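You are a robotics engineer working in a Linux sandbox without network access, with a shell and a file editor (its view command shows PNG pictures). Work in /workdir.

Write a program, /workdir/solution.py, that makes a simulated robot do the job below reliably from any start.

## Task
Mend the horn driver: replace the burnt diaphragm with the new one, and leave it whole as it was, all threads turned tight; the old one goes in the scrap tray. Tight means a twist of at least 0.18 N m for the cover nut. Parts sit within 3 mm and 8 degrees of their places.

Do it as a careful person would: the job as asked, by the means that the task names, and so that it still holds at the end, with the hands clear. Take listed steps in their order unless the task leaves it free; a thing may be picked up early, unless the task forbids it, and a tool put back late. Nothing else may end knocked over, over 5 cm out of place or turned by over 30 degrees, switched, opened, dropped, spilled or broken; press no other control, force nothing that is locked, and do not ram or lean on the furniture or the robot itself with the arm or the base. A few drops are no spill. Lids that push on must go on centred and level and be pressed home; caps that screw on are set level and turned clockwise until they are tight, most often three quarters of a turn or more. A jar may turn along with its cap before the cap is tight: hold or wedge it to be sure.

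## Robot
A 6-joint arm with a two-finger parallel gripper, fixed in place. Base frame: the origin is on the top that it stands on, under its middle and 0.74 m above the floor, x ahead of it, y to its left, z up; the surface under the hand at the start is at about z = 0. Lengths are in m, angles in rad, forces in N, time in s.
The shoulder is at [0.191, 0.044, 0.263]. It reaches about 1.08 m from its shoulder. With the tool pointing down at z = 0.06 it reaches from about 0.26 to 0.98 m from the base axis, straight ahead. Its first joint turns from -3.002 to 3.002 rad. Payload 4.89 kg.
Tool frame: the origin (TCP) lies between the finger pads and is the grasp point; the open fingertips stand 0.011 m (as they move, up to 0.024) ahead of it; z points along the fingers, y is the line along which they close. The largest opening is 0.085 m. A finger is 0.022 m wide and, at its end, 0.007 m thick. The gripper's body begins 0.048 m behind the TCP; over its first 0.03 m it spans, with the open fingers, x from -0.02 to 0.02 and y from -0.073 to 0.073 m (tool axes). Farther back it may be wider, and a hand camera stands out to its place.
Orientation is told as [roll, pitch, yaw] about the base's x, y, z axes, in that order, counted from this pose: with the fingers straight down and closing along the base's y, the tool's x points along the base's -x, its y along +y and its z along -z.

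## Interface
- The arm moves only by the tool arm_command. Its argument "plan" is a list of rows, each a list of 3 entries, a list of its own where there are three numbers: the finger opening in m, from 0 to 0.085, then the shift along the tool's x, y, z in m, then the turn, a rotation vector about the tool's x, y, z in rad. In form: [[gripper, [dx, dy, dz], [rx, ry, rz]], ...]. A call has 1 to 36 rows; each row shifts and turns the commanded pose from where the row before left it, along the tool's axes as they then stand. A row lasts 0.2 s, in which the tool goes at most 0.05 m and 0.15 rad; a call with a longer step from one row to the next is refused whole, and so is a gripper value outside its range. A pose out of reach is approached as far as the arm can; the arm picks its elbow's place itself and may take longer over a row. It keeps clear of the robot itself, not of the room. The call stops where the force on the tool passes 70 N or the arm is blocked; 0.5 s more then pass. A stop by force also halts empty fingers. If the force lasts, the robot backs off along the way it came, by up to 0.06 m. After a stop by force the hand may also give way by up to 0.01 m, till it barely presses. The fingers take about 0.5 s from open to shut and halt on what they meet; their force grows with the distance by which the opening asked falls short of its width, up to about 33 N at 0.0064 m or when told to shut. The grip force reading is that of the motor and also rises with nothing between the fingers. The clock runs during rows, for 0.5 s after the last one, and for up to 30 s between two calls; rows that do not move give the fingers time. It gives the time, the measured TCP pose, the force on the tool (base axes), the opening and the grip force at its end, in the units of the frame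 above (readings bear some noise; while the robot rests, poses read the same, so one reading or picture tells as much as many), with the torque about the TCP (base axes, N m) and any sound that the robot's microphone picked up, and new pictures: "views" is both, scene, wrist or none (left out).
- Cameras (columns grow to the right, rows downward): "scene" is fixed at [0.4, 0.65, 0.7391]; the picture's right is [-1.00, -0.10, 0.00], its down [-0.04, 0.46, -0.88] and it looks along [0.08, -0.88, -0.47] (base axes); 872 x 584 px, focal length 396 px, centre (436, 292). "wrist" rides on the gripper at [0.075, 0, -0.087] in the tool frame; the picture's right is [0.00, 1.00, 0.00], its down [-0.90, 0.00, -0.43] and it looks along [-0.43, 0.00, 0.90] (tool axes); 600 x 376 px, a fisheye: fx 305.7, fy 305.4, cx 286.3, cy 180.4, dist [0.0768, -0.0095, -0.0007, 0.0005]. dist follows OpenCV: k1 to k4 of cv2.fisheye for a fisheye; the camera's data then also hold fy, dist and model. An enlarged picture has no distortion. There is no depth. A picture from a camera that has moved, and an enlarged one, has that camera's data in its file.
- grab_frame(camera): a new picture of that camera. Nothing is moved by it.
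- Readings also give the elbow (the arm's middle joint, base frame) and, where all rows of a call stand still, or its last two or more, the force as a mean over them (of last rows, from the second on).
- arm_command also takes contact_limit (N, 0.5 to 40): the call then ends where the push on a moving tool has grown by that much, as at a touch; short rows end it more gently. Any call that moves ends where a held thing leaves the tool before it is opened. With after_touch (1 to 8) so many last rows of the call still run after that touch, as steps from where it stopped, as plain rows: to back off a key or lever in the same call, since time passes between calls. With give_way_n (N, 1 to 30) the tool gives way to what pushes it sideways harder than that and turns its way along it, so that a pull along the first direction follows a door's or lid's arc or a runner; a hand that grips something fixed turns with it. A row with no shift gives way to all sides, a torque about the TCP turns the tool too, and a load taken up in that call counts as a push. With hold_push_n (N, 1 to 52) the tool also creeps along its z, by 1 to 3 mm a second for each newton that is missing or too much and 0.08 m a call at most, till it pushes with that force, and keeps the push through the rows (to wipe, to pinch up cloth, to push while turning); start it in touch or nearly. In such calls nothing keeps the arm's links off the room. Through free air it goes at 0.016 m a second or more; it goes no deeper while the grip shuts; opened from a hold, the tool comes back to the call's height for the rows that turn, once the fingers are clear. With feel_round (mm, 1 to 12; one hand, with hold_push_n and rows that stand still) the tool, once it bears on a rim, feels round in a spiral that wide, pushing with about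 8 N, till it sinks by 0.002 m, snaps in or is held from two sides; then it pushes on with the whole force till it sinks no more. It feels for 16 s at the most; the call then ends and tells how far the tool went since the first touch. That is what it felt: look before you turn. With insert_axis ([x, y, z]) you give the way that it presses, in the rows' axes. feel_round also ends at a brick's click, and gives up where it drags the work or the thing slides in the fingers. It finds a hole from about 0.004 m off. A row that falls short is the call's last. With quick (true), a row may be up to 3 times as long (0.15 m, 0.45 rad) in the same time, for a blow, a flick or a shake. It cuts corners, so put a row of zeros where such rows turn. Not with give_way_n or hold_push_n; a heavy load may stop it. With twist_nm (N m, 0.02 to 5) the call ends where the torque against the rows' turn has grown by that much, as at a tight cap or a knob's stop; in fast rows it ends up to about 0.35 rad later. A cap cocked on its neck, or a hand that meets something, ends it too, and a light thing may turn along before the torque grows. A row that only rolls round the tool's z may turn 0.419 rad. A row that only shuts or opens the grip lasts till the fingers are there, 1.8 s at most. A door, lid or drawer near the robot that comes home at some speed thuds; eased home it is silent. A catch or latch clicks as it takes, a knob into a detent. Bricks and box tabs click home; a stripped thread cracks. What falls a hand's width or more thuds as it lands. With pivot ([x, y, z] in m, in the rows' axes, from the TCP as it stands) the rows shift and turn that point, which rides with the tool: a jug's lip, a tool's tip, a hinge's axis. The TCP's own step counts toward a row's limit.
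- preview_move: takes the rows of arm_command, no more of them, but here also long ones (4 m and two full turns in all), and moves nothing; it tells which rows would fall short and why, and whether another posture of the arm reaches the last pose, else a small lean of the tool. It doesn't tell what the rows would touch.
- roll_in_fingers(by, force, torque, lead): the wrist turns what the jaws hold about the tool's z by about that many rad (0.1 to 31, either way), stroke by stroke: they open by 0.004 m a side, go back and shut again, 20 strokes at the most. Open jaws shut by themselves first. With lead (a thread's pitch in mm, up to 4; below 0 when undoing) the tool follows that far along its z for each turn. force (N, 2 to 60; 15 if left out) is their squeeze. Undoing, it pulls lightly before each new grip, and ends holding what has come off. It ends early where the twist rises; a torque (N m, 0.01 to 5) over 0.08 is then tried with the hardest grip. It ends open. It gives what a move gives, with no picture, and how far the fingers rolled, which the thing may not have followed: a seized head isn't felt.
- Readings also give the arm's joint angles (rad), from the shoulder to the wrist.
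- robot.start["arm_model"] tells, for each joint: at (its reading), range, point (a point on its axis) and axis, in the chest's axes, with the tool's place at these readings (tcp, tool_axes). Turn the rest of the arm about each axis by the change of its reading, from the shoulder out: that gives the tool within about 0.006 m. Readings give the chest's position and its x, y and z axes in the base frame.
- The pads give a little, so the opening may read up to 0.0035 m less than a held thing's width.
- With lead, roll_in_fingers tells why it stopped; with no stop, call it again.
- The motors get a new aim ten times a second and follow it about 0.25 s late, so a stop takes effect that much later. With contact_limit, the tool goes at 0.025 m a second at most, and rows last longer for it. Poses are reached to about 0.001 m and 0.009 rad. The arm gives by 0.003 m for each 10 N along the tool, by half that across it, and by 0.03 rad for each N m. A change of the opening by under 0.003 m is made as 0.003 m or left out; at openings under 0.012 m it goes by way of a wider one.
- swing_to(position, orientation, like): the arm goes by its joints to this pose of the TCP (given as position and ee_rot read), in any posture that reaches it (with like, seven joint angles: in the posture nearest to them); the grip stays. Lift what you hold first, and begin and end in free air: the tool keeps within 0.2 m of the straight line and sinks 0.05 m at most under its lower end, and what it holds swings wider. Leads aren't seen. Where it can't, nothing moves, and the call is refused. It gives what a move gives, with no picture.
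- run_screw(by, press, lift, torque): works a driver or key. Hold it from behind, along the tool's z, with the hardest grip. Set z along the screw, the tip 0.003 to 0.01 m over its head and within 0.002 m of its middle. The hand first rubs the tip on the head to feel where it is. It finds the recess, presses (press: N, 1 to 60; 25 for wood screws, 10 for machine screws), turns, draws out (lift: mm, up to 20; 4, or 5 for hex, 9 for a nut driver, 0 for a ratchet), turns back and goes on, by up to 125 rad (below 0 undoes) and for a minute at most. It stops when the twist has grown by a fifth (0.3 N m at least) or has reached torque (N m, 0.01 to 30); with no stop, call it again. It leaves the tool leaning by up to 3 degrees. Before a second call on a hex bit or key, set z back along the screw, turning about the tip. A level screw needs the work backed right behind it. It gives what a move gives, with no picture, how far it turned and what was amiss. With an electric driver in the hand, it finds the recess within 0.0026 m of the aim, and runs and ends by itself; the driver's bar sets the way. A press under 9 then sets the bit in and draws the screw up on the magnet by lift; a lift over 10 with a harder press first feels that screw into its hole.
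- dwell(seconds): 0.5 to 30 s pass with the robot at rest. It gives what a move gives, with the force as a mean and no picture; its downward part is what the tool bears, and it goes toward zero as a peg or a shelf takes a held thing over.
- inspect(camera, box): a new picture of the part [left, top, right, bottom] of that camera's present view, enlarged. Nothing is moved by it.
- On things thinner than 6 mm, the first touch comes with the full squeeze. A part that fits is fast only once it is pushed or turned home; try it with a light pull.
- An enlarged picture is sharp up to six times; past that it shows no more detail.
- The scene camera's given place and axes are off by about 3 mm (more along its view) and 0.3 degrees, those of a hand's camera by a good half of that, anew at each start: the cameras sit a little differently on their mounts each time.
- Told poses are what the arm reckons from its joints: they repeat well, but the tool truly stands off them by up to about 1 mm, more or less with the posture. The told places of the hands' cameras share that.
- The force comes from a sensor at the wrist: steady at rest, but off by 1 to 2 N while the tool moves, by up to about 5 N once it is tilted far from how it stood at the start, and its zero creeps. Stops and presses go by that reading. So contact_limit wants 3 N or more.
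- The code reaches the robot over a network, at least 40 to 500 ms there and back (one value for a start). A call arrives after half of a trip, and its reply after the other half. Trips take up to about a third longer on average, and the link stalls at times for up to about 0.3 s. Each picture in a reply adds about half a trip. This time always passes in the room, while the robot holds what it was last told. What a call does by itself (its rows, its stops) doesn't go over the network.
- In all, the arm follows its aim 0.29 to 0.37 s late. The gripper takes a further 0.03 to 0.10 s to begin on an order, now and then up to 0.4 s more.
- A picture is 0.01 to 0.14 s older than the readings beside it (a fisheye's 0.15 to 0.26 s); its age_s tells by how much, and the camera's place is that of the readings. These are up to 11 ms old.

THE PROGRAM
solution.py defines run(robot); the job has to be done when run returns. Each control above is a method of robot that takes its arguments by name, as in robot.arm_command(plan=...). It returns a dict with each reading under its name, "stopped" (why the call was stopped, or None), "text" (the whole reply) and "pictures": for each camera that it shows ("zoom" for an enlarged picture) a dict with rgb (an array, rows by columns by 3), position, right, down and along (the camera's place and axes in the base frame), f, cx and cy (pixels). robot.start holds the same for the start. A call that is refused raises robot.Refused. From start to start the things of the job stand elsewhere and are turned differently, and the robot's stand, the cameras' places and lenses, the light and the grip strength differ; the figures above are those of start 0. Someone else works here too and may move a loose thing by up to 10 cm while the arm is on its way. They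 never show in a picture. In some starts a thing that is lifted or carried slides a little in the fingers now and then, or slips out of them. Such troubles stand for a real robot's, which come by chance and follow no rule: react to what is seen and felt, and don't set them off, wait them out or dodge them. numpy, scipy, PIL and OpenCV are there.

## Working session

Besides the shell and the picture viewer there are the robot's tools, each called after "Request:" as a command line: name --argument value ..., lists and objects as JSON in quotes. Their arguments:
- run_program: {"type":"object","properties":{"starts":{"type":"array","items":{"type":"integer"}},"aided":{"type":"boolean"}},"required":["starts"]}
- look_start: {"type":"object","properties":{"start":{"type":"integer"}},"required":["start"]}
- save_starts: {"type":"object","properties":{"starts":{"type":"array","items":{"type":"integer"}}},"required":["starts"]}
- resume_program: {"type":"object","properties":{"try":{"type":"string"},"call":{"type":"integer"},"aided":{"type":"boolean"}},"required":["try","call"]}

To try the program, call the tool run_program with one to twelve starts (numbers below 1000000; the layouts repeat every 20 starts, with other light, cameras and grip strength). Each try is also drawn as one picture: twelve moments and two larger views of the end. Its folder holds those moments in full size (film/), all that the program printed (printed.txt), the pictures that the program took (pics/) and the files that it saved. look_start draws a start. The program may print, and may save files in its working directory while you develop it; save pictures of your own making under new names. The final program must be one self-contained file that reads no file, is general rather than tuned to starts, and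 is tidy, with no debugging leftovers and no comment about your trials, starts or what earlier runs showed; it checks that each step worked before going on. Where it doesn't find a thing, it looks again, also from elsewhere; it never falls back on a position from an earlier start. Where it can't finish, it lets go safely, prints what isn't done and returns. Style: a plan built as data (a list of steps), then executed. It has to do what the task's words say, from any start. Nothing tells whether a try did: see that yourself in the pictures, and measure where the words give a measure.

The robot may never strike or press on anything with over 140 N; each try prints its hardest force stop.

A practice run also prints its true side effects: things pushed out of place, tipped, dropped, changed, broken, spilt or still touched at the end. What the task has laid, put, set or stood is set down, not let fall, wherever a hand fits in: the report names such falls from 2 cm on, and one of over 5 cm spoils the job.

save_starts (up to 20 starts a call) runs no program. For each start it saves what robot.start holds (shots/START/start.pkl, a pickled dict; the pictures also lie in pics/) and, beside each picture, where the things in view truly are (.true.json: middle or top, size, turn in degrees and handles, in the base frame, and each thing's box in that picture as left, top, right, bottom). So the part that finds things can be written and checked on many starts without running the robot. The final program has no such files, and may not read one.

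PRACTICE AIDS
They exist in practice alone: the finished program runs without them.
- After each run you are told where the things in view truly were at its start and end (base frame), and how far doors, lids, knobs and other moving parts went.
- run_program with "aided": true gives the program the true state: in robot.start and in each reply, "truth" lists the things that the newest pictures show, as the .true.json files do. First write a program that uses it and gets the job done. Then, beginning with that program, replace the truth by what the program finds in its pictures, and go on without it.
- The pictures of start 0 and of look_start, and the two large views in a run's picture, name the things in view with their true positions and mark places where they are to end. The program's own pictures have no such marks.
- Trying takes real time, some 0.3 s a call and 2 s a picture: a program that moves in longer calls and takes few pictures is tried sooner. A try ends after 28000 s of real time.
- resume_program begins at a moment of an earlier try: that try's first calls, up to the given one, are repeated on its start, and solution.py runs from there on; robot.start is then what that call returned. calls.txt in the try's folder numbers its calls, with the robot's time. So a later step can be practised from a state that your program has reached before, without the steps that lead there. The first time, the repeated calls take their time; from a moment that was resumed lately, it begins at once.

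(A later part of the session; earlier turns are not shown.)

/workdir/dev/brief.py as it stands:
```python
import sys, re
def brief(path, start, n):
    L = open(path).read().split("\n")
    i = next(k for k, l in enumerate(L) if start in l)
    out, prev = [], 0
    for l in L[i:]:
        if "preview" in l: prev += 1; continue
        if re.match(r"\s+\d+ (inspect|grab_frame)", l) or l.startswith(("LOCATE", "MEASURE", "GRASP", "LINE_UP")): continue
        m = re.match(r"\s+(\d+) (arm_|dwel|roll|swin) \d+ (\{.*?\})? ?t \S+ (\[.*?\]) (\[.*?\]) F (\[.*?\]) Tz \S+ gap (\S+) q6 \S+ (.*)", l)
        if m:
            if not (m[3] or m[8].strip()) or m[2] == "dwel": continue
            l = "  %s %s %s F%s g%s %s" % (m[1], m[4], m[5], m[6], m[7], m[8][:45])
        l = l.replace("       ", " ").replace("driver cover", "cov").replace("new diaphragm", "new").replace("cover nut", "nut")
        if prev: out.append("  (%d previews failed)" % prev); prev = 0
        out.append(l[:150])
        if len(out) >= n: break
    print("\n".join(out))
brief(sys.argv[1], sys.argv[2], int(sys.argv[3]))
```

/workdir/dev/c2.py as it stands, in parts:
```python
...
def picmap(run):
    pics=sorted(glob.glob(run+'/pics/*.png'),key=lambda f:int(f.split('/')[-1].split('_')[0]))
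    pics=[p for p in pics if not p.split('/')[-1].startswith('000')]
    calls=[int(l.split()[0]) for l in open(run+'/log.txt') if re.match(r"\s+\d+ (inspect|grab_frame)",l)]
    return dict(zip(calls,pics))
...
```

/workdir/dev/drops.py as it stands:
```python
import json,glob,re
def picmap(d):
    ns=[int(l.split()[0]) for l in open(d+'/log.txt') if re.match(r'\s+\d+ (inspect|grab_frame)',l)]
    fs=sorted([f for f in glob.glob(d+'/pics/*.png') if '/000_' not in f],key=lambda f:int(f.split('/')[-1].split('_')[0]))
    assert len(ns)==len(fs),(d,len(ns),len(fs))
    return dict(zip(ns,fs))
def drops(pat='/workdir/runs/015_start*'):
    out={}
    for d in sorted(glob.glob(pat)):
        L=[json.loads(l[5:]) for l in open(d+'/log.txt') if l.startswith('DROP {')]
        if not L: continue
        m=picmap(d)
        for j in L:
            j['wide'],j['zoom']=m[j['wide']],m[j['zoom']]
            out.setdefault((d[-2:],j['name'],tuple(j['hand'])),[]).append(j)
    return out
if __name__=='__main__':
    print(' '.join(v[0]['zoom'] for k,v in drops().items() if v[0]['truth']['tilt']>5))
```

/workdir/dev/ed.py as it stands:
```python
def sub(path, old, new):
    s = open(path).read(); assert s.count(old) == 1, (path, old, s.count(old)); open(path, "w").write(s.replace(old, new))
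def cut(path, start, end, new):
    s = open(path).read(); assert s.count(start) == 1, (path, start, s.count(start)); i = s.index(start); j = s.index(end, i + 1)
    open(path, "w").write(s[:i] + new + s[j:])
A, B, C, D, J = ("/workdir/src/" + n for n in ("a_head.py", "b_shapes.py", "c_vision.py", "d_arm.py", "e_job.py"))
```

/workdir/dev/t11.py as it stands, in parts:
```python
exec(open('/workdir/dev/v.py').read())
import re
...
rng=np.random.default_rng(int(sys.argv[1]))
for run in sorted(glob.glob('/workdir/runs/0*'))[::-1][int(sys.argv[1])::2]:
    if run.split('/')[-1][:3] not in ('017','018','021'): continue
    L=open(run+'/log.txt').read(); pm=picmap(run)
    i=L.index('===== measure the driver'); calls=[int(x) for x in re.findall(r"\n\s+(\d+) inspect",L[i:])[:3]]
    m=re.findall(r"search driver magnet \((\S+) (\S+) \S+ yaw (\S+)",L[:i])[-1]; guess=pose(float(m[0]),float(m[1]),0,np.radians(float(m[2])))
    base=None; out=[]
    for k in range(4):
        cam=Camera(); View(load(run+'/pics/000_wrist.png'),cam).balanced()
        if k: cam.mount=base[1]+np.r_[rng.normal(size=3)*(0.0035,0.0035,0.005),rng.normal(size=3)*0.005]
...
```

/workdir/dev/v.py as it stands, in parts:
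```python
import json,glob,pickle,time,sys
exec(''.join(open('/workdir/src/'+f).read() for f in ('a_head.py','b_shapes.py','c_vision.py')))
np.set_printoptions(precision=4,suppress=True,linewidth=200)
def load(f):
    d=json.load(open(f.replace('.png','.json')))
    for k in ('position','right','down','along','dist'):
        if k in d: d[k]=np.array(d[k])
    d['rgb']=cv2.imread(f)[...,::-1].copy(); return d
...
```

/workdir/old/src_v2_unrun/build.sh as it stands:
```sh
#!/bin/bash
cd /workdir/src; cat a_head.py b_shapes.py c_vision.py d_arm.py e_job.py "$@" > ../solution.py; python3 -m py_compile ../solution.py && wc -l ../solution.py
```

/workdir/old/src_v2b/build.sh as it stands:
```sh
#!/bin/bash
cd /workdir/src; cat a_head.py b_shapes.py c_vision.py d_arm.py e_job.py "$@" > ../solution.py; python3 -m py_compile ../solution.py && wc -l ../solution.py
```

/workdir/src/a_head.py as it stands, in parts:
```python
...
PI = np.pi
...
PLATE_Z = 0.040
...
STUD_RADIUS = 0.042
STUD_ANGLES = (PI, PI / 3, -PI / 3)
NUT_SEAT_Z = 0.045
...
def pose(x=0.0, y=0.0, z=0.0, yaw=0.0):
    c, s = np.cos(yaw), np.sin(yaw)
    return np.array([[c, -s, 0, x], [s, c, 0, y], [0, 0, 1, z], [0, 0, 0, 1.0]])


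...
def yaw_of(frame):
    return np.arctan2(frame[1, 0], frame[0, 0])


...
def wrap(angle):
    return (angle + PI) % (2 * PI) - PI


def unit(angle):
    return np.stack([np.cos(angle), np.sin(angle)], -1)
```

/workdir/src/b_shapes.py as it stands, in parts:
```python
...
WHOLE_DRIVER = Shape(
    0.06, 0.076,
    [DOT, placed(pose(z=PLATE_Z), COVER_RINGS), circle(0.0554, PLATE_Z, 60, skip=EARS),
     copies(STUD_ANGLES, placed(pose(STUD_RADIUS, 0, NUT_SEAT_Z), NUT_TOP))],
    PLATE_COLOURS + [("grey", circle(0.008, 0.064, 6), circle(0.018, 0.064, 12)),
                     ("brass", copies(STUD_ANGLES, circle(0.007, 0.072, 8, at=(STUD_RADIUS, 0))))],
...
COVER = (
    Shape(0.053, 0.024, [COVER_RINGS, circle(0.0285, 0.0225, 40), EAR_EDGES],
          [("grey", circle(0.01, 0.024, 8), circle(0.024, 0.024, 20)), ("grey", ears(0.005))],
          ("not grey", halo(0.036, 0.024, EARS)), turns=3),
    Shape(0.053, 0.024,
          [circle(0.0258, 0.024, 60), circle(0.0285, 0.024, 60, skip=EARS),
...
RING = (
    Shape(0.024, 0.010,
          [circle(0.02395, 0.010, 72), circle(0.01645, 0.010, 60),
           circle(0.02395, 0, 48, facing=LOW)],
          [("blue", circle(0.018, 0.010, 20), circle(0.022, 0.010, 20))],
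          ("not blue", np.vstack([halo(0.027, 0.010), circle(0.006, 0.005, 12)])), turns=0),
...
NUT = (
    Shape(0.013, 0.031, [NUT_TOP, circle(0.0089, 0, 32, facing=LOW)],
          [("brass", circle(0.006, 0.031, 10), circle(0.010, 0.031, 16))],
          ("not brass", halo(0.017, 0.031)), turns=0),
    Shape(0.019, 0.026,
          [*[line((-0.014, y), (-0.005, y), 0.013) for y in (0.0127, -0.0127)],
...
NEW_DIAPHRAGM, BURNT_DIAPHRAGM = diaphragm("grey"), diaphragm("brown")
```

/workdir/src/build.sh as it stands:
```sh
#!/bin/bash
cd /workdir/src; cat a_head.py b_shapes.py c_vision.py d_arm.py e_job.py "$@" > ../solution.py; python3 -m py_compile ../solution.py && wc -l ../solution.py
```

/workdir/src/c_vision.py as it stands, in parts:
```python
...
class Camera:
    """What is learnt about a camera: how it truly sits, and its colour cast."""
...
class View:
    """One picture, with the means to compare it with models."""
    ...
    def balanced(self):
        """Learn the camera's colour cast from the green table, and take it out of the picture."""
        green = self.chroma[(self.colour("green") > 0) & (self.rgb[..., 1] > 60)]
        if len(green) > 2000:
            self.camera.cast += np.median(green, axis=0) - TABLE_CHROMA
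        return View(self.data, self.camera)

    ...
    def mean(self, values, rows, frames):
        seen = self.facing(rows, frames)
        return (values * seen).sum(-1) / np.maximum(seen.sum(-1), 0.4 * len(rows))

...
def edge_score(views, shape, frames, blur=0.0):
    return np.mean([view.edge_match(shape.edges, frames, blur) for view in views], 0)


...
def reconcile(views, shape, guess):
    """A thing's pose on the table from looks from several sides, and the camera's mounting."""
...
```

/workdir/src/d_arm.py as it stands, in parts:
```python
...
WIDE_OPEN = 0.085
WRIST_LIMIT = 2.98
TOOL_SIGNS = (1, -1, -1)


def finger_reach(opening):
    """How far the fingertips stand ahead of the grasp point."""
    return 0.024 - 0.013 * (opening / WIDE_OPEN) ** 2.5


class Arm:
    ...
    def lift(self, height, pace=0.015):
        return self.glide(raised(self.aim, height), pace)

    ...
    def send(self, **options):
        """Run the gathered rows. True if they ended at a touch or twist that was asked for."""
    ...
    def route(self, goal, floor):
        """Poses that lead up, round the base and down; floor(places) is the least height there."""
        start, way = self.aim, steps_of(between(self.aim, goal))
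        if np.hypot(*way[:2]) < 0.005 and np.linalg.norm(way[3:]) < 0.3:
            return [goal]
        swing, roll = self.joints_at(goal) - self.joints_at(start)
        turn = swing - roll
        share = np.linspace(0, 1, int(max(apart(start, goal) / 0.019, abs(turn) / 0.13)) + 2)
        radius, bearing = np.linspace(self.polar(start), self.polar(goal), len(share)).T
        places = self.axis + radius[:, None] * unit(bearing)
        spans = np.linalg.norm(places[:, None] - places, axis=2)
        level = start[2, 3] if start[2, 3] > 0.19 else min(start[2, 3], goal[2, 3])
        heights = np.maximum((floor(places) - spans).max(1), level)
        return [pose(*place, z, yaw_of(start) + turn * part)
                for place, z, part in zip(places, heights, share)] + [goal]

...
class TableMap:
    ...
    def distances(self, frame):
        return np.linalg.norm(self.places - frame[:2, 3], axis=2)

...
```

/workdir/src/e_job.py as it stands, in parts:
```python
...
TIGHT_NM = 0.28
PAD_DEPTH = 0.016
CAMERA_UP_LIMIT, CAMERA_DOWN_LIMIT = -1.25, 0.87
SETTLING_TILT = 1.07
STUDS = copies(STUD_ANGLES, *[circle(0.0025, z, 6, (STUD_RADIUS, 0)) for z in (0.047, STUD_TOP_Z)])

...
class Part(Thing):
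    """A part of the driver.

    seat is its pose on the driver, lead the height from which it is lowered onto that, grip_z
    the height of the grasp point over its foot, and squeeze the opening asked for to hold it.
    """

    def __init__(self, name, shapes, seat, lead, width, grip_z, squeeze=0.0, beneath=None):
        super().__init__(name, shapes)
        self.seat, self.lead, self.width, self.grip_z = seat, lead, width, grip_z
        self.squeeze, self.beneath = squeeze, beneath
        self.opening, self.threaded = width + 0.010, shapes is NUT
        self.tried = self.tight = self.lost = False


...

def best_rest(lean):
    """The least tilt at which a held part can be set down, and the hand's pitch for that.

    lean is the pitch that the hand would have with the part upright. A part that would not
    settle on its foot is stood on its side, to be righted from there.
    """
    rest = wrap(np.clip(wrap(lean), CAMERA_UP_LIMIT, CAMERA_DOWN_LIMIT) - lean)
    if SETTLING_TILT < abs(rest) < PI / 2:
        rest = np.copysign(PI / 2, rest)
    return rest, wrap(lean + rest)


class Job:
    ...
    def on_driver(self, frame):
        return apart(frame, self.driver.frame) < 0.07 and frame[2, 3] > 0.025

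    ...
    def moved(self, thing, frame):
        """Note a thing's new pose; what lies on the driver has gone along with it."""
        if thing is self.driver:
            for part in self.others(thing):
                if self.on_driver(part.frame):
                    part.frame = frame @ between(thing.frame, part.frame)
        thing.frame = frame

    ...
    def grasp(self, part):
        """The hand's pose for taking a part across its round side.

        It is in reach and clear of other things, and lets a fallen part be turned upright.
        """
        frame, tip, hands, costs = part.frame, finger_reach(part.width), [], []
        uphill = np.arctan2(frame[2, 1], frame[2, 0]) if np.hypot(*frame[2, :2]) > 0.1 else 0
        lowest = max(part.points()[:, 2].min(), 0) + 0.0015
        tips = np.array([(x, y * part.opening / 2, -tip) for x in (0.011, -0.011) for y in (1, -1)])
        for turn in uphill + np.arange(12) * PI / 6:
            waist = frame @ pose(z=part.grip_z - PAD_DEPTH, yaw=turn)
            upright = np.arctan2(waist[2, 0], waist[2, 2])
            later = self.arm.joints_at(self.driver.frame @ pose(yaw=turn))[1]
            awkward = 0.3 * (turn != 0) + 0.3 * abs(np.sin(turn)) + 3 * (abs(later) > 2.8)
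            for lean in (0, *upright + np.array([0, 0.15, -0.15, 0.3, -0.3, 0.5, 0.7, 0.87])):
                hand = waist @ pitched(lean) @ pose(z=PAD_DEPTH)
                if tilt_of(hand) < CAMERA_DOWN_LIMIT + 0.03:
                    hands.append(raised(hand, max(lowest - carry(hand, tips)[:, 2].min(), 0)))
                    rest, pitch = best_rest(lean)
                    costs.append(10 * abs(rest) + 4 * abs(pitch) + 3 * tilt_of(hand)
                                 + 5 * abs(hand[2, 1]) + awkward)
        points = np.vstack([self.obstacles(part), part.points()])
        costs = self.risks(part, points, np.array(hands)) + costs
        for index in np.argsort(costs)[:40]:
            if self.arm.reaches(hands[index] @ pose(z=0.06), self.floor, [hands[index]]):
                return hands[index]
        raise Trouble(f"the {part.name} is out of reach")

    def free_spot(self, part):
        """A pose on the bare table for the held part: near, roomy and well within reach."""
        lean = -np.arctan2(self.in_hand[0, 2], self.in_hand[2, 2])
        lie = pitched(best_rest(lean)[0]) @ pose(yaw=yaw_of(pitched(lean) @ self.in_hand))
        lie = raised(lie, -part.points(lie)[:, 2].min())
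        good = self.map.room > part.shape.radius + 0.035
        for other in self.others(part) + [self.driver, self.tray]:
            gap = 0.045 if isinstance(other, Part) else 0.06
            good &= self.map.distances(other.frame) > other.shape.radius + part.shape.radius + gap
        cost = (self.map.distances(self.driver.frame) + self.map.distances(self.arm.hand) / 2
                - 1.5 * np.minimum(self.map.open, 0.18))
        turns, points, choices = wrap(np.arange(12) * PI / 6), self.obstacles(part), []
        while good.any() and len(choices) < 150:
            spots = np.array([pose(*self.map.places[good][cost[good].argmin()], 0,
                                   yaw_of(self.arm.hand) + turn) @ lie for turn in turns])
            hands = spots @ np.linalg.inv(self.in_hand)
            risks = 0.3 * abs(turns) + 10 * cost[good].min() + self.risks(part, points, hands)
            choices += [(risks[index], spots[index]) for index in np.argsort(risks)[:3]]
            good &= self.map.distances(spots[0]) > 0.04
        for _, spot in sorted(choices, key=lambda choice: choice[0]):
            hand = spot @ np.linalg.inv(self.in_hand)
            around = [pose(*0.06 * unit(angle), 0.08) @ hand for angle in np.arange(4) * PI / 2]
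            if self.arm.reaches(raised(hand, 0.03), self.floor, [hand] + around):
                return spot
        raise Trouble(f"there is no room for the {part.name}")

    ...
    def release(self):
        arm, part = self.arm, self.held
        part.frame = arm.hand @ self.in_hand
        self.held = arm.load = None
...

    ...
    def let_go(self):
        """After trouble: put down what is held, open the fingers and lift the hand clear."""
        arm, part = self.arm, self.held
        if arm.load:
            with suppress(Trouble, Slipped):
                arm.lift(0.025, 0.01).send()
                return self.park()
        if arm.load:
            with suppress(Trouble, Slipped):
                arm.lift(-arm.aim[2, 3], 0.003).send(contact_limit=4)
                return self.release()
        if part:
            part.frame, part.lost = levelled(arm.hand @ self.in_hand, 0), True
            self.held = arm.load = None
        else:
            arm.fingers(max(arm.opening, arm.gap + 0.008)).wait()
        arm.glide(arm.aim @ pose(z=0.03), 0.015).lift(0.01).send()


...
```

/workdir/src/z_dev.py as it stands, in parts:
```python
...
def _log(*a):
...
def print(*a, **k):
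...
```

```bash
cd /workdir; cat > dev/t12.py <<'E'
src=open('/workdir/dev/v.py').read()
import sys
exec(src.replace("open('/workdir/src/'+f).read()","open('/workdir/src/'+f).read().replace('np.repeat((0.002, 0.003), 3)',sys.argv[1])"))
import re
sys.path.insert(0,'/workdir/dev'); from drops import picmap
R=[]
for run in sorted(glob.glob('/workdir/runs/0*'))[::-1]:
    if run.split('/')[-1][:3] not in ('017','018','021'): continue
    L=open(run+'/log.txt').read(); pm=picmap(run)
    i=L.index('===== measure the driver'); calls=[int(x) for x in re.findall(r"\n\s+(\d+) inspect",L[i:])[:3]]
    m=re.findall(r"search driver magnet \((\S+) (\S+) \S+ yaw (\S+).*TRUE \[(\S+), (\S+)\] foot \S+ yaw (\S+)",L[:i])[-1]; guess=pose(float(m[0]),float(m[1]),0,np.radians(float(m[2])))
    cam=Camera(); View(load(run+'/pics/000_wrist.png'),cam).balanced()
    views=[View(load(pm[c]),cam) for c in calls]
    fr=reconcile(views,WHOLE_DRIVER,guess)
    e=min(edge_score([v],WHOLE_DRIVER,fr[None])[0] for v in views)
    R.append([e,np.degrees(wrap(yaw_of(fr)-np.radians(float(m[5])))),(fr[0,3]-float(m[3]))*1e3,(fr[1,3]-float(m[4]))*1e3,*cam.mount*1e3])
R=np.array(R); print(sys.argv[1],"\n mean",R.mean(0).round(2),"\n std ",R.std(0).round(2),"min e",R[:,0].min().round(2))
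E
(python3 dev/t12.py "np.repeat((0.002, 0.003), 3)" > /tmp/a0 2>&1 & python3 dev/t12.py "np.repeat((0.002, 0.0003), 3)" > /tmp/a1 2>&1; wait); cat /tmp/a0 /tmp/a1
```

```text
np.repeat((0.002, 0.003), 3) 
 mean [ 0.87 -0.15 -0.06 -0.29 -0.01 -0.36 -0.22 -0.1  -1.45  2.68] 
 std  [0.02 0.43 0.42 0.61 1.14 1.04 1.94 1.83 3.7  6.65] min e 0.82
np.repeat((0.002, 0.0003), 3) 
 mean [ 0.87 -0.02 -0.07 -0.3  -0.28 -0.31 -0.24  0.24  0.02  0.74] 
 std  [0.02 0.16 0.43 0.61 1.01 1.01 1.93 1.82 1.28 1.91] min e 0.82
```

```bash
cd /workdir; python3 - <<'E'
import sys; sys.path.insert(0,"dev")
from ed import *
sub(C,"np.repeat((0.002, 0.003), 3)","np.repeat((0.002, 0.0003), 3)")
sub(D,'''WRIST_LIMIT = 2.98
''','''WRIST_LIMIT = 2.98
NEAREST, FARTHEST = 0.285, 0.93
''')
sub(D,'''        places = self.axis + radius[:, None] * unit(bearing)
''','''        places = self.axis + np.clip(radius, NEAREST, FARTHEST)[:, None] * unit(bearing)
''')
sub(J,'''            for lean in (0, *upright + np.array([0, 0.15, -0.15, 0.3, -0.3, 0.5, 0.7, 0.87])):
''','''            for lean in np.unique(np.round([0, *upright + GRASP_PITCHES], 3)):
''')
sub(J,'''SETTLING_TILT = 1.07
''','''GRASP_PITCHES = np.array([-0.5, -0.3, -0.15, 0, 0.15, 0.3, 0.5, 0.7, 0.87])
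SETTLING_TILT = 1.07
''')
sub(J,'''        for index in np.argsort(costs)[:40]:
''','''        for index in np.argsort(costs)[:np.sum(costs < costs.min() + 25)]:
''')
sub(J,'''        cost = (self.map.distances(self.driver.frame) + self.map.distances(self.arm.hand) / 2
                - 1.5 * np.minimum(self.map.open, 0.18))
''','''        radius = self.map.distances(pose(*self.arm.axis))
        cost = (self.map.distances(self.driver.frame) + self.map.distances(self.arm.hand) / 2
                + 3 * abs(radius - np.clip(radius, NEAREST + 0.1, FARTHEST - 0.1))
                - 1.5 * np.minimum(self.map.open, 0.18))
''')
cut(J,'''        if arm.load:
            with suppress(Trouble, Slipped):
                arm.lift(-arm.aim[2, 3], 0.003)''','''        if part:
''','''        if arm.load:
            with suppress(Trouble, Slipped):
                arm.lift(-arm.aim[2, 3], 0.003).send(contact_limit=4)
        if arm.load:
            part.lost = True
            return self.release()
''')
E
grep -n "table" dev/t10.py | head; cat dev/t10.py | head -50
```

```text
import sys,re; sys.path.insert(0,'/workdir/dev')
from v import *
from drops import picmap
from multiprocessing import Pool
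cv2.setNumThreads(1)
SH={'nut':NUT,'cov':COVER,'cla':RING,'bur':BURNT_DIAPHRAGM,'new':NEW_DIAPHRAGM}
def cases(pat):
    out=[]
    for d in sorted(glob.glob(pat)):
        L=open(d+'/log.txt').read().split('\n'); m=None; seen={}
        mount=[np.array(re.search(r'\[(.*?)\]',l)[1].split(),float)/1000 for l in L if l.startswith('mount')]
        for i,l in enumerate(L):
            if not l.startswith('RUMMAGE'): continue
            m=m or picmap(d); ns=[]; T=[]; pos=None
            for k in L[i+1:i+60]:
                if k.startswith('   ->'): break
                if re.match(r'\s+\d+ inspect',k): ns.append(int(k.split()[0]))
                p=re.match(r'\s+\d+ arm_ .*? t \S+ \[(.*?)\]',k)
                if p: pos=np.array(p[1].split(','),float)
                t=re.search(r'search .*TRUE \[(.*?)\] foot (\S+) yaw \S+ tilt (\S+)',k)
                if t: T.append((*np.array(t[1].split(','),float),float(t[2]),float(t[3])))
            if len(ns)<2 or not T or pos is None: continue
            T=sorted(set(T)); key=(l,tuple(T),round(pos[0],1),round(pos[1],1))
            if key in seen: continue
            seen[key]=1
            out.append((d[-11:],l[8:].strip(),[m[n] for n in ns[-2:]],mount[0],pos,T))
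    return out
def one(c):
    d,name,fs,mount,pos,T=c
    cam=Camera(); cam.mount=mount
    View(load(fs[0].rsplit('/',1)[0]+'/'+sorted(f.split('/')[-1] for f in glob.glob(fs[0].rsplit('/',1)[0]+'/*wrist.png'))[2]),cam)
    views=[View(load(f),cam) for f in fs]
    R=[]; t0=time.time()
    for i,sh in enumerate(SH[name[:3]]):
        R.append((search(views,sh,pose(*pos[:2],0.003 if sh.faint else 0.033),(0.105,0.105,0.007,0.25,0.25,PI) if sh.faint else (0.105,0.105,0.037,0.9,0.9,PI),4)[0],i))
    txt=[]
    for s,i in R:
        F=s.frame@s.shape.rest; c=(F@pose(z=SH[name[:3]][0].height/2))[:3,3]
        t=min(T,key=lambda t:np.hypot(*(c[:2]-t[:2])))
        txt.append('%s%d d%3.0f t%3.0f e%.2f b%.2f m%.2f'%('*' if s.sure and s.merit==max(r[0].merit for r in R if r[0].sure) else ' ',i,1000*np.hypot(*(c[:2]-t[:2])),np.degrees(tilt_of(F)),s.edges,s.body,s.merit))
    t=min(T,key=lambda t:np.hypot(*(pos[:2]-t[:2])))
    if len(sys.argv)>2 and 60<t[3]<120:
        s=R[2 if name[:3]!='cla' else 1][0]; cv2.imwrite('/tmp/ov_%s_%s.png'%(d,fs[0].split('/')[-1][:-4]),np.hstack([cv2.resize(draw(v,[(s.shape,s.frame)]),(600,600))[150:450,150:450] for v in views]))
    return '%s %-5s T%3d off%3.0f |%s'%(d.replace('_start','.'),name[:5],t[3],1000*np.abs(pos[:2]-t[:2]).max(),' |'.join(txt))
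if __name__=='__main__':
    C=[c for c in cases(sys.argv[1]) if not c[1].startswith('nut')]; print(len(C))
    with Pool(2) as p:
        for r in p.imap(one,C): print(r,flush=True)
```

```bash
cd /workdir; sed -i "s/'\/\*wrist.png'))\[2\]),cam)/'\/*wrist.png'))[2]),cam).balanced()/" dev/t10.py; grep -c balanced dev/t10.py; timeout 560 python3 dev/t10.py '/workdir/runs/0[12][81]_start*' 2>&1 | cut -c1-140
```

```text
1
Traceback (most recent call last):
  File "/workdir/dev/t10.py", line 46, in <module>
    C=[c for c in cases(sys.argv[1]) if not c[1].startswith('nut')]; print(len(C))
                  ~~~~~^^^^^^^^^^^^^
  File "/workdir/dev/t10.py", line 10, in cases
    L=open(d+'/log.txt').read().split('\n'); m=None; seen={}
      ~~~~^^^^^^^^^^^^^^
FileNotFoundError: [Errno 2] No such file or directory: '/workdir/runs/011_start17/log.txt'
```

```bash
cd /workdir; (timeout 280 python3 dev/t10.py '/workdir/runs/018_start*'; timeout 200 python3 dev/t10.py '/workdir/runs/021_start*') 2>&1 | cut -c1-140
```

```text
17
018.42 burnt T 14 off 52 |*0 d  0 t 14 e0.73 b0.97 m1.34 | 1 d  2 t167 e0.57 b0.90 m1.14 | 2 d149 t110 e0.70 b0.20 m0.84
018.42 new d T  0 off 39 |*0 d  1 t  1 e0.90 b0.97 m1.51 | 1 d  1 t178 e0.82 b0.97 m1.43 | 2 d 74 t111 e0.57 b1.00 m1.12
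018.45 clamp T180 off 24 |*0 d  1 t  1 e0.96 b1.00 m1.59 | 1 d  1 t118 e0.58 b0.98 m1.17
018.45 burnt T 11 off 67 |*0 d  0 t 10 e0.86 b0.95 m1.47 | 1 d  1 t170 e0.71 b0.91 m1.29 | 2 d  7 t 72 e0.49 b0.97 m0.97
018.45 burnt T180 off 54 | 0 d  1 t  0 e0.63 b0.50 m1.01 |*1 d  1 t179 e0.85 b1.00 m1.48 | 2 d  5 t108 e0.29 b1.00 m0.89
018.47 cover T  6 off 79 |*0 d 10 t  6 e0.80 b1.00 m1.35 | 1 d  7 t159 e0.47 b1.00 m0.98 | 2 d 42 t104 e0.54 b0.91 m1.04
018.47 cover T180 off 83 | 0 d  9 t  0 e0.53 b0.88 m1.10 |*1 d  9 t179 e0.92 b1.00 m1.54 | 2 d204 t 86 e0.38 b0.99 m0.91
018.47 cover T100 off 16 | 0 d  1 t 32 e0.21 b0.65 m0.66 | 1 d  9 t140 e0.32 b0.61 m0.75 |*2 d  3 t101 e0.77 b0.88 m1.34
018.47 cover T100 off173 | 0 d146 t 44 e0.23 b0.96 m0.79 | 1 d141 t137 e0.29 b0.76 m0.75 | 2 d214 t101 e0.40 b1.00 m0.94
018.50 clamp T  0 off 47 |*0 d  1 t  4 e0.96 b1.00 m1.58 | 1 d  2 t101 e0.50 b0.91 m1.04
018.51 clamp T180 off 22 |*0 d  0 t  0 e0.96 b1.00 m1.59 | 1 d  4 t105 e0.36 b0.74 m0.82
018.51 clamp T135 off 32 |*0 d  0 t 45 e0.92 b1.00 m1.53 | 1 d  2 t 82 e0.40 b0.95 m0.97
018.54 cover T  0 off 34 |*0 d  9 t  0 e0.70 b1.00 m1.21 | 1 d 10 t176 e0.46 b1.00 m0.97 | 2 d 48 t 91 e0.37 b0.93 m0.87
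018.54 clamp T  0 off 60 |*0 d  2 t  0 e0.95 b1.00 m1.58 | 1 d  1 t114 e0.48 b0.88 m1.02
018.55 new d T  0 off 21 |*0 d  0 t  1 e0.92 b0.98 m1.53 | 1 d  0 t178 e0.84 b0.98 m1.46 | 2 d  6 t114 e0.46 b0.97 m1.05
018.55 cover T  0 off 66 |*0 d 10 t  1 e0.82 b1.00 m1.44 | 1 d 12 t166 e0.47 b0.91 m1.05 | 2 d123 t 72 e0.37 b1.00 m0.90
018.58 clamp T 58 off 62 |*0 d  2 t 59 e0.82 b1.00 m1.40 | 1 d  2 t121 e0.74 b1.00 m1.36
8
021.62 new d T  0 off 86 |*0 d  0 t  0 e0.93 b0.96 m1.53 | 1 d  0 t179 e0.82 b0.96 m1.43 | 2 d 83 t106 e0.54 b0.83 m1.02
021.62 new d T  0 off  1 |*0 d  1 t  1 e0.92 b0.97 m1.53 | 1 d  1 t178 e0.84 b0.95 m1.44 | 2 d 85 t109 e0.67 b0.83 m1.16
021.68 clamp T  0 off 48 |*0 d  1 t  0 e0.97 b1.00 m1.60 | 1 d 10 t106 e0.52 b0.72 m0.99
021.68 clamp T  0 off  1 |*0 d  0 t  0 e0.97 b1.00 m1.60 | 1 d  5 t 74 e0.56 b0.84 m1.08
021.76 new d T  0 off 61 |*0 d  0 t  1 e0.94 b0.97 m1.55 | 1 d  0 t179 e0.85 b0.96 m1.45 | 2 d170 t108 e0.68 b1.00 m1.21
021.76 new d T  0 off  1 |*0 d  1 t  1 e0.92 b0.97 m1.54 | 1 d  1 t179 e0.84 b0.93 m1.43 | 2 d104 t112 e0.69 b0.97 m1.17
021.77 burnt T  0 off  1 |*0 d  1 t  1 e0.84 b0.94 m1.43 | 1 d  1 t179 e0.76 b0.86 m1.31 | 2 d 71 t 91 e0.58 b0.13 m0.74
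021.77 burnt T  0 off343 | 0 d385 t 66 e0.55 b0.00 m0.68 | 1 d311 t114 e0.42 b0.00 m0.55 | 2 d293 t102 e0.56 b0.00 m0.65
```

```bash
cd /workdir; cat > src/h_shift.py <<'E'

def _shifting():
    rng, count = _random.Random(), [0]
    def maybe(job, thing, chance):
        if count[0] < 4 and thing.frame is not None and rng.random() < chance:
            count[0] += 1
            step = rng.uniform(0.01, 0.1) * unit(rng.uniform(0, 2 * PI))
            _log("INJECT shift", thing.name, step)
            job.moved(thing, pose(*step) @ thing.frame)
    lower, pick, visit = Job.lower, Job.pick, Job.visit
    def lower2(self, base, *a):
        if base: maybe(self, base, 0.25)
        return lower(self, base, *a)
    def pick2(self, part):
        if self.on_driver(part.frame): maybe(self, self.driver, 0.2)
        return pick(self, part)
    def visit2(self, thing):
        maybe(self, thing, 0.06)
        return visit(self, thing)
    Job.lower, Job.pick, Job.visit = lower2, pick2, visit2
def DEV_HOOK(spy): _shifting()
E
src/build.sh z_dev.py
```

```text
1519 ../solution.py
```

Request:
run_program --starts '[73,75,77,72]' --aided true

```text
start 73: the program ran to its end; ended at 1100 s after 448 calls; force stops 0; side effects: none; picture: runs/022_start73/film.png
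truly, at the start (base frame, m): new diaphragm middle [0.333, -0.3, 0.009], turned 27.0 degrees; driver cover middle [0.495, -0.141, 0.052], turned -45.0 degrees; cover nut middle [0.518, -0.119, 0.06], turned -45.0 degrees; cover nut middle [0.447, -0.137, 0.06], turned -45.0 degrees; cover nut middle [0.499, -0.189, 0.06], turned -45.0 degrees; scrap top [0.318, 0.114, 0.004], turned -8.0 degrees; driver magnet middle [0.488, -0.148, 0.028], turned -45.0 degrees
truly, at the end (base frame, m): driver cover middle [0.495, -0.14, 0.052], turned -45.0 degrees; cover nut middle [0.517, -0.118, 0.06], turned 63.0 degrees; cover nut middle [0.447, -0.136, 0.06], turned 67.0 degrees; cover nut middle [0.498, -0.188, 0.06], turned 97.0 degrees; burnt diaphragm middle [0.318, 0.114, 0.013], turned -135.0 degrees; scrap top [0.318, 0.114, 0.004], turned -8.0 degrees; driver magnet middle [0.487, -0.147, 0.028], turned -45.0 degrees; driver leaflet middle [0.64, 0.167, 0.133], turned -58.0 degrees; scrap tray middle [0.318, 0.114, 0.015], turned -8.0 degrees
screw nut 2 on tight: the part left the fingers
The driver is mended and the burnt diaphragm is in the scrap tray.

start 75: the program ran to its end; ended at 998 s after 448 calls; force stops 0; side effects: none; picture: runs/022_start75/film.png
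truly, at the start (base frame, m): new diaphragm middle [0.19, -0.827, 0.009], turned 22.0 degrees; driver cover middle [0.2, -0.6, 0.052], turned -90.0 degrees; cover nut middle [0.232, -0.6, 0.06], turned -90.0 degrees; cover nut middle [0.169, -0.564, 0.06], turned -90.0 degrees; cover nut middle [0.169, -0.636, 0.06], turned -90.0 degrees; scrap top [0.282, -0.349, 0.004], turned -61.0 degrees; driver magnet middle [0.19, -0.6, 0.028], turned -90.0 degrees
truly, at the end (base frame, m): driver cover middle [0.201, -0.6, 0.052], turned -90.0 degrees; cover nut middle [0.232, -0.599, 0.06], turned 25.0 degrees; cover nut middle [0.169, -0.563, 0.06], turned 26.0 degrees; cover nut middle [0.169, -0.636, 0.06], turned 28.0 degrees; burnt diaphragm middle [0.282, -0.351, 0.013], turned -90.0 degrees; scrap top [0.283, -0.349, 0.004], turned -61.0 degrees; driver magnet middle [0.19, -0.599, 0.028], turned -90.0 degrees; driver leaflet middle [0.469, -0.682, 0.133], turned -84.0 degrees; scrap tray middle [0.283, -0.349, 0.015], turned -61.0 degrees
put the burnt diaphragm in the scrap tray: the part left the fingers
put the burnt diaphragm in the scrap tray: the burnt diaphragm is not between the fingers
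The driver is mended and the burnt diaphragm is in the scrap tray.

start 77: the program ran to its end; ended at 912 s after 381 calls; force stops 0; side effects: none; picture: runs/022_start77/film.png
truly, at the start (base frame, m): new diaphragm middle [0.309, -0.699, 0.009], turned 1.0 degrees; driver cover middle [0.25, -0.55, 0.052], turned -90.0 degrees; cover nut middle [0.282, -0.55, 0.06], turned -90.0 degrees; cover nut middle [0.219, -0.514, 0.06], turned -90.0 degrees; cover nut middle [0.219, -0.586, 0.06], turned -90.0 degrees; scrap top [0.284, -0.207, 0.004], turned -114.0 degrees; driver magnet middle [0.24, -0.55, 0.028], turned -90.0 degrees; scrap tray middle [0.284, -0.207, 0.015], turned -114.0 degrees; driver leaflet middle [0.54, -0.653, 0.133], turned -85.0 degrees
truly, at the end (base frame, m): driver cover middle [0.249, -0.549, 0.052], turned -90.0 degrees; cover nut middle [0.282, -0.549, 0.06], turned 15.0 degrees; cover nut middle [0.219, -0.512, 0.06], turned 28.0 degrees; cover nut middle [0.219, -0.585, 0.06], turned 29.0 degrees; burnt diaphragm middle [0.282, -0.207, 0.013], turned -90.0 degrees; scrap top [0.284, -0.207, 0.004], turned -114.0 degrees; driver magnet middle [0.24, -0.549, 0.028], turned -90.0 degrees; driver leaflet middle [0.54, -0.653, 0.133], turned -85.0 degrees; scrap tray middle [0.284, -0.207, 0.015], turned -114.0 degrees
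The driver is mended and the burnt diaphragm is in the scrap tray.

start 72: the program ran to its end; ended at 970 s after 409 calls; force stops 1, the hardest at 70 N; side effects: none; picture: runs/022_start72/film.png
truly, at the start (base frame, m): new diaphragm middle [0.283, -0.644, 0.009], turned 121.0 degrees; driver cover middle [0.248, -0.53, 0.052], turned 135.0 degrees; cover nut middle [0.225, -0.553, 0.06], turned 135.0 degrees; cover nut middle [0.295, -0.534, 0.06], turned 135.0 degrees; cover nut middle [0.244, -0.483, 0.06], turned 135.0 degrees; scrap top [0.485, -0.754, 0.004], turned 135.0 degrees; driver magnet middle [0.255, -0.523, 0.028], turned 135.0 degrees; driver leaflet middle [-0.041, -0.673, 0.133], turned 149.0 degrees
truly, at the end (base frame, m): driver cover middle [0.248, -0.529, 0.052], turned 136.0 degrees; cover nut middle [0.225, -0.552, 0.06], turned 120.0 degrees; cover nut middle [0.296, -0.533, 0.06], turned 110.0 degrees; cover nut middle [0.244, -0.482, 0.06], turned 113.0 degrees; burnt diaphragm middle [0.487, -0.754, 0.013], turned 135.0 degrees; scrap top [0.485, -0.754, 0.004], turned 135.0 degrees; driver magnet middle [0.255, -0.523, 0.028], turned 135.0 degrees; driver leaflet middle [-0.041, -0.673, 0.133], turned 149.0 degrees; scrap tray middle [0.485, -0.754, 0.015], turned 135.0 degrees
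put the clamp ring back: stopped in row 1: the force on the tool passed its limit at 70 N (the readings are from after the stop); the commanded pose is now the measured one
The driver is mended and the burnt diaphragm is in the scrap tray.
```

```bash
cd /workdir; awk '/===== put the clamp ring back/,/===== put the cover/' runs/022_start72/log.txt | grep -v preview | cut -c1-250 | head -60
```

```text
===== put the clamp ring back 459.0
LOCATE clamp ring
MEASURE clamp ring
GRASP clamp ring
   -> (0.1300 -0.4506 0.0230 yaw 45.4 tilt 0.0)
   191 arm_ 13  t 464.0 [0.1304, -0.4512, 0.0827] [0.007, 0.003, -2.346] F [0.06, -0.04, 0.27] Tz 0.01 gap 0.058 q6 0.627 
   192 inspect
       track clamp ring (0.1301 -0.4506 0.0003 yaw 45.4 tilt 0.1) e0.95 b1.00 a1.00 TRUE [0.129, -0.451] foot 0.0 yaw 45.0 tilt 0
   -> True (0.1300 -0.4506 0.0000 yaw 45.4 tilt 0.0)
PICK clamp ring
GRASP clamp ring
   -> (0.1300 -0.4506 0.0230 yaw 45.4 tilt 0.0)
   194 arm_ 4  t 466.6 [0.13, -0.4504, 0.0419] [0.002, -0.002, -2.346] F [0.39, -0.61, 0.45] Tz 0.0 gap 0.058 q6 0.63 
   195 arm_ 5 {'contact_limit': 6} t 468.5 [0.1301, -0.4506, 0.0229] [0.002, 0.0, -2.346] F [0.3, 0.1, 0.9] Tz 0.01 gap 0.058 q6 0.63 
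   196 arm_ 3  t 469.6 [0.1302, -0.4502, 0.0238] [-0.002, 0.002, -2.346] F [0.4, 1.18, 4.78] Tz 0.0 gap 0.0032 q6 0.63 stops so far: 1, the hardest at 70 N | stopped in row 1: the force on the tool passed its limit at 70 N (the readings are from afte
   197 dwel 0 {'seconds': 0.5} t 470.7 [0.1304, -0.4505, 0.0238] [-0.002, 0.002, -2.346] F [0.23, -0.08, 0.69] Tz 0.0 gap 0.0032 q6 0.632 stops so far: 1, the hardest at 70 N
PRINT put the clamp ring back: stopped in row 1: the force on the tool passed its limit at 70 N (the readings are from after the stop); the commanded pose is now the measured one
LET_GO
   198 arm_ 5  t 472.6 [0.1302, -0.4504, 0.064] [-0.002, 0.002, -2.346] F [0.3, -0.2, 0.2] Tz 0.0 gap 0.0112 q6 0.632 stops so far: 1, the hardest at 70 N
LOCATE clamp ring
MEASURE clamp ring
GRASP clamp ring
   -> (0.1300 -0.4506 0.0230 yaw 45.4 tilt 0.0)
   200 arm_ 4  t 474.6 [0.1303, -0.4505, 0.083] [-0.002, 0.002, -2.346] F [0.15, 0.04, 0.38] Tz -0.02 gap 0.0588 q6 0.632 stops so far: 1, the hardest at 70 N
   201 inspect
       track clamp ring (0.1300 -0.4506 0.0000 yaw 45.4 tilt 0.0) e-0.01 b0.00 a1.00 
   -> False (0.1300 -0.4506 0.0000 yaw 45.4 tilt 0.0)
RUMMAGE clamp ring 
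   203 arm_ 6  t 477.6 [0.1304, -0.4503, 0.2003] [0.005, -0.002, -2.346] F [0.51, 0.6, 0.66] Tz 0.0 gap 0.0852 q6 0.628 stops so far: 1, the hardest at 70 N
   204 inspect
   206 arm_ 17  t 481.9 [0.1301, -0.4507, 0.2002] [-0.001, 0.0, -0.777] F [0.34, -0.24, 0.37] Tz 0.0 gap 0.0852 q6 -0.939 stops so far: 1, the hardest at 70 N
   207 inspect
       search clamp ring (0.0406 -0.4841 0.0001 yaw 135.5 tilt 0.6) e0.96 b1.00 a1.00 TRUE [0.04, -0.484] foot 0.0 yaw 49.0 tilt 0
       search clamp ring (0.0411 -0.4883 0.0123 yaw 50.0 tilt 66.9) e0.59 b0.99 a0.83 TRUE [0.04, -0.484] foot 0.0 yaw 49.0 tilt 0
   -> True (0.0405 -0.4842 0.0000 yaw 45.4 tilt 0.0)
RUMMAGE clamp ring 
   209 arm_ 10  t 491.0 [0.04, -0.4837, 0.2] [-0.001, 0.0, -0.777] F [0.4, -0.36, 0.66] Tz 0.01 gap 0.0852 q6 -1.115 stops so far: 1, the hardest at 70 N
   210 inspect
   212 arm_ 16  t 495.1 [0.0403, -0.4841, 0.1999] [-0.004, 0.0, -2.348] F [0.44, -0.12, 0.31] Tz 0.02 gap 0.0852 q6 0.457 stops so far: 1, the hardest at 70 N
   213 inspect
       search clamp ring (0.0404 -0.4839 0.0003 yaw 45.5 tilt 1.0) e0.96 b1.00 a1.00 TRUE [0.04, -0.484] foot 0.0 yaw 49.0 tilt 0
       search clamp ring (0.0390 -0.4829 0.0241 yaw 82.8 tilt 110.7) e0.48 b0.66 a0.79 TRUE [0.04, -0.484] foot 0.0 yaw 49.0 tilt 0
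   -> True (0.0403 -0.4841 0.0000 yaw 45.4 tilt 0.0)
LOCATE clamp ring
MEASURE clamp ring
GRASP clamp ring
   -> (0.0403 -0.4841 0.0230 yaw 45.4 tilt 0.0)
   215 arm_ 6  t 503.5 [0.0397, -0.4841, 0.0833] [0.001, 0.0, -2.347] F [0.17, -0.61, 0.41] Tz 0.03 gap 0.0583 q6 0.454 stops so far: 1, the hardest at 70 N
   216 inspect
       track clamp ring (0.0404 -0.4839 0.0003 yaw 45.4 tilt 0.2) e0.95 b1.00 a1.00 TRUE [0.04, -0.484] foot 0.0 yaw 49.0 tilt 0
   -> True (0.0403 -0.4840 0.0000 yaw 45.4 tilt 0.0)
VISIT driver
   218 arm_ 17  t 508.5 [0.2553, -0.5231, 0.1354] [0.001, 0.0, -2.347] F [0.29, 0.58, 0.43] Tz -0.01 gap 0.0583 q6 0.892 stops so far: 1, the hardest at 70 N
   219 inspect
       track driver magnet (0.2557 -0.5232 0.0000 yaw 45.4 tilt 0.0) e0.94 b1.00 a0.79 TRUE [0.255, -0.523] foot 0.0 yaw 45.0 tilt 0
LOCATE new diaphragm
MEASURE new diaphragm
VISIT driver
   221 arm_ 4  t 510.7 [0.2553, -0.5231, 0.1353] [0.001, 0.0, -2.347] F [0.24, 0.1, -0.01] Tz -0.01 gap 0.0583 q6 0.892 stops so far: 1, the hardest at 70 N
   222 inspect
```

```bash
cd /workdir; python3 dev/brief.py runs/022_start75/log.txt "===== put the burnt" 48
```

```text
===== put the burnt diaphragm in the scrap tray 363.4
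VISIT scrap tray
 track scrap tray (0.2831 -0.3504 0.0000 yaw 119.3 tilt 0.0) e0.96 b1.00 a0.84 TRUE [0.282, -0.349] foot 0.0 yaw -151.0 tilt 0
VISIT driver
 track driver magnet (0.1909 -0.6004 0.0000 yaw 179.8 tilt 0.0) e0.92 b1.00 a0.74 TRUE [0.19, -0.6] foot 0.0 yaw -180.0 tilt 0
 track burnt diaphragm (0.1908 -0.6004 0.0403 yaw 179.8 tilt 0.3) e0.92 b0.95 a1.00 TRUE [0.19, -0.6] foot 0.04 yaw -180.0 tilt 0
   -> True (0.1909 -0.6004 0.0400 yaw 179.9 tilt 0.0)
PICK burnt diaphragm
   -> (0.1909 -0.6004 0.0630 yaw 179.9 tilt 0.0)
  170 [0.191, -0.5998, 0.0631] [0.0, -0.002, -0.005] F[-0.3, 0.3, -0.9] g0.0577 
  172 [0.1911, -0.6005, 0.0874] [0.0, 0.0, -0.003] F[-0.2, 0.0, -1.4] g0.0476 
LOWER scrap tray  0.036
  174 [0.2702, -0.4271, 0.0646] [-0.005, 0.0, -0.005] F[0.0, -0.3, -1.0] g0.043 stopped in row 13: the held thing left the to
PRINT put the burnt diaphragm in the scrap tray: the part left the fingers
LET_GO
VISIT scrap tray
 track scrap tray (0.2826 -0.3502 0.0000 yaw 119.3 tilt 0.0) e0.90 b1.00 a0.91 TRUE [0.282, -0.349] foot 0.0 yaw -151.0 tilt 0
RUMMAGE burnt diaphragm 
 search burnt diaphragm (0.2422 -0.4650 0.0000 yaw 173.5 tilt 0.2) e0.83 b0.95 a1.00 TRUE [0.241, -0.464] foot 0.0 yaw -186.0 tilt 0
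 search burnt diaphragm (0.2422 -0.4649 0.0101 yaw 53.5 tilt 179.4) e0.71 b0.87 a1.00 TRUE [0.241, -0.464] foot 0.0 yaw -186.0 tilt 0
 search burnt diaphragm (0.2430 -0.4612 0.0197 yaw 130.9 tilt 110.1) e0.51 b0.79 a0.75 TRUE [0.241, -0.464] foot 0.0 yaw -186.0 tilt 0
   -> True (0.2422 -0.4650 0.0000 yaw 173.6 tilt 0.0)
RUMMAGE burnt diaphragm 
 search burnt diaphragm (0.2424 -0.4650 0.0001 yaw 173.7 tilt 0.1) e0.82 b0.97 a1.00 TRUE [0.241, -0.464] foot 0.0 yaw -186.0 tilt 0
 search burnt diaphragm (0.2423 -0.4650 0.0101 yaw -66.5 tilt 179.1) e0.74 b0.87 a1.00 TRUE [0.241, -0.464] foot 0.0 yaw -186.0 tilt 0
 search burnt diaphragm (0.3078 -0.4028 0.0084 yaw -128.3 tilt 81.6) e0.72 b0.00 a0.27 TRUE [0.241, -0.464] foot 0.0 yaw -186.0 tilt 0
   -> True (0.2424 -0.4650 0.0000 yaw 173.7 tilt 0.0)
PICK burnt diaphragm
   -> (0.2424 -0.4650 0.0230 yaw 173.7 tilt 0.0)
  197 [0.2424, -0.4649, 0.0233] [-0.009, 0.005, -0.106] F[-0.9, 0.5, -1.2] g0.0584 
PRINT put the burnt diaphragm in the scrap tray: the burnt diaphragm is not between the fingers
LET_GO
VISIT scrap tray
 track scrap tray (0.2828 -0.3502 0.0000 yaw 119.3 tilt 0.0) e0.95 b1.00 a0.91 TRUE [0.282, -0.349] foot 0.0 yaw -151.0 tilt 0
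   -> (0.2424 -0.4650 0.0230 yaw 173.7 tilt 0.0)
 track burnt diaphragm (0.2424 -0.4650 0.0000 yaw 173.7 tilt 0.0) e-0.01 b0.00 a1.00 TRUE [0.264, -0.521] foot 0.0 yaw -188.0 tilt 0
   -> False (0.2424 -0.4650 0.0000 yaw 173.7 tilt 0.0)
RUMMAGE burnt diaphragm 
 search burnt diaphragm (0.2640 -0.5215 0.0004 yaw 171.6 tilt 0.2) e0.84 b0.96 a1.00 TRUE [0.264, -0.521] foot 0.0 yaw -188.0 tilt 0
 search burnt diaphragm (0.2641 -0.5215 0.0103 yaw 51.9 tilt 179.8) e0.72 b0.92 a1.00 TRUE [0.264, -0.521] foot 0.0 yaw -188.0 tilt 0
 search burnt diaphragm (0.2611 -0.5162 0.0211 yaw 146.0 tilt 104.6) e0.50 b0.73 a0.78 TRUE [0.264, -0.521] foot 0.0 yaw -188.0 tilt 0
   -> True (0.2641 -0.5216 0.0000 yaw 171.7 tilt 0.0)
RUMMAGE burnt diaphragm 
 track driver magnet (0.1902 -0.6002 0.0000 yaw -179.9 tilt 0.0) e0.91 b1.00 a0.72 TRUE [0.19, -0.6] foot 0.0 yaw -180.0 tilt 0
 search burnt diaphragm (0.2642 -0.5215 0.0005 yaw 171.6 tilt 0.3) e0.81 b0.95 a1.00 TRUE [0.264, -0.521] foot 0.0 yaw -188.0 tilt 0
 search burnt diaphragm (0.2642 -0.5215 0.0105 yaw -68.6 tilt 179.2) e0.73 b0.86 a1.00 TRUE [0.264, -0.521] foot 0.0 yaw -188.0 tilt 0
 search burnt diaphragm (0.2703 -0.5262 0.0102 yaw 133.1 tilt 66.1) e0.53 b0.98 a0.75 TRUE [0.264, -0.521] foot 0.0 yaw -188.0 tilt 0
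   -> True (0.2643 -0.5216 0.0000 yaw 171.6 tilt 0.0)
```

```bash
cd /workdir; python3 - <<'E'
import sys; sys.path.insert(0,"dev")
from ed import *
cut(J,'''    seat is its pose on the driver, lead''','''def best_rest''','''    seat is its pose on the driver, lead the height from which it is lowered onto that, and
    grip_z the height of the grasp point over its foot. The fingers shut only by pinch past its
    width: shut fully on nothing, they would reach down to the table.
    """

    def __init__(self, name, shapes, seat, lead, width, grip_z, pinch=0.007, beneath=None):
        super().__init__(name, shapes)
        self.seat, self.lead, self.width, self.grip_z = seat, lead, width, grip_z
        self.opening, self.squeeze = width + 0.010, width - pinch
        self.beneath, self.threaded = beneath, shapes is NUT
        self.tried = self.tight = self.lost = False


def make_parts():
    on_plate = pose(z=PLATE_Z)
    parts = [Part(f"nut {number}", NUT, pose(*STUD_RADIUS * unit(angle), NUT_SEAT_Z),
                  0.014, 0.026, 0.0455, 0.012) for number, angle in enumerate(STUD_ANGLES, 1)]
    parts += [Part("cover", COVER, on_plate, 0.024, 0.057, 0.0295, 0.009, beneath="clamp ring"),
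              Part("clamp ring", RING, pose(z=0.05), 0.011, 0.048, 0.024, beneath="new diaphragm"),
              Part("burnt diaphragm", BURNT_DIAPHRAGM, on_plate, 0.017, 0.048, 0.024, 0.005),
              Part("new diaphragm", NEW_DIAPHRAGM, on_plate, 0.017, 0.048, 0.024, 0.005)]
    return {part.name: part for part in parts}


''')
sub(J,'''        frame, tip, hands, costs = part.frame, finger_reach(part.width), [], []''','''        frame, tip, hands, costs = part.frame, finger_reach(part.squeeze), [], []''')
sub(J,'''.min(), 0) + 0.0015''','''.min(), 0) + 0.002''')
sub(J,'''PAD_DEPTH = 0.016''','''PAD_DEPTH = 0.0165''')
E
src/build.sh z_dev.py h_inject.py h_shift.py
```

```text
1569 ../solution.py
```

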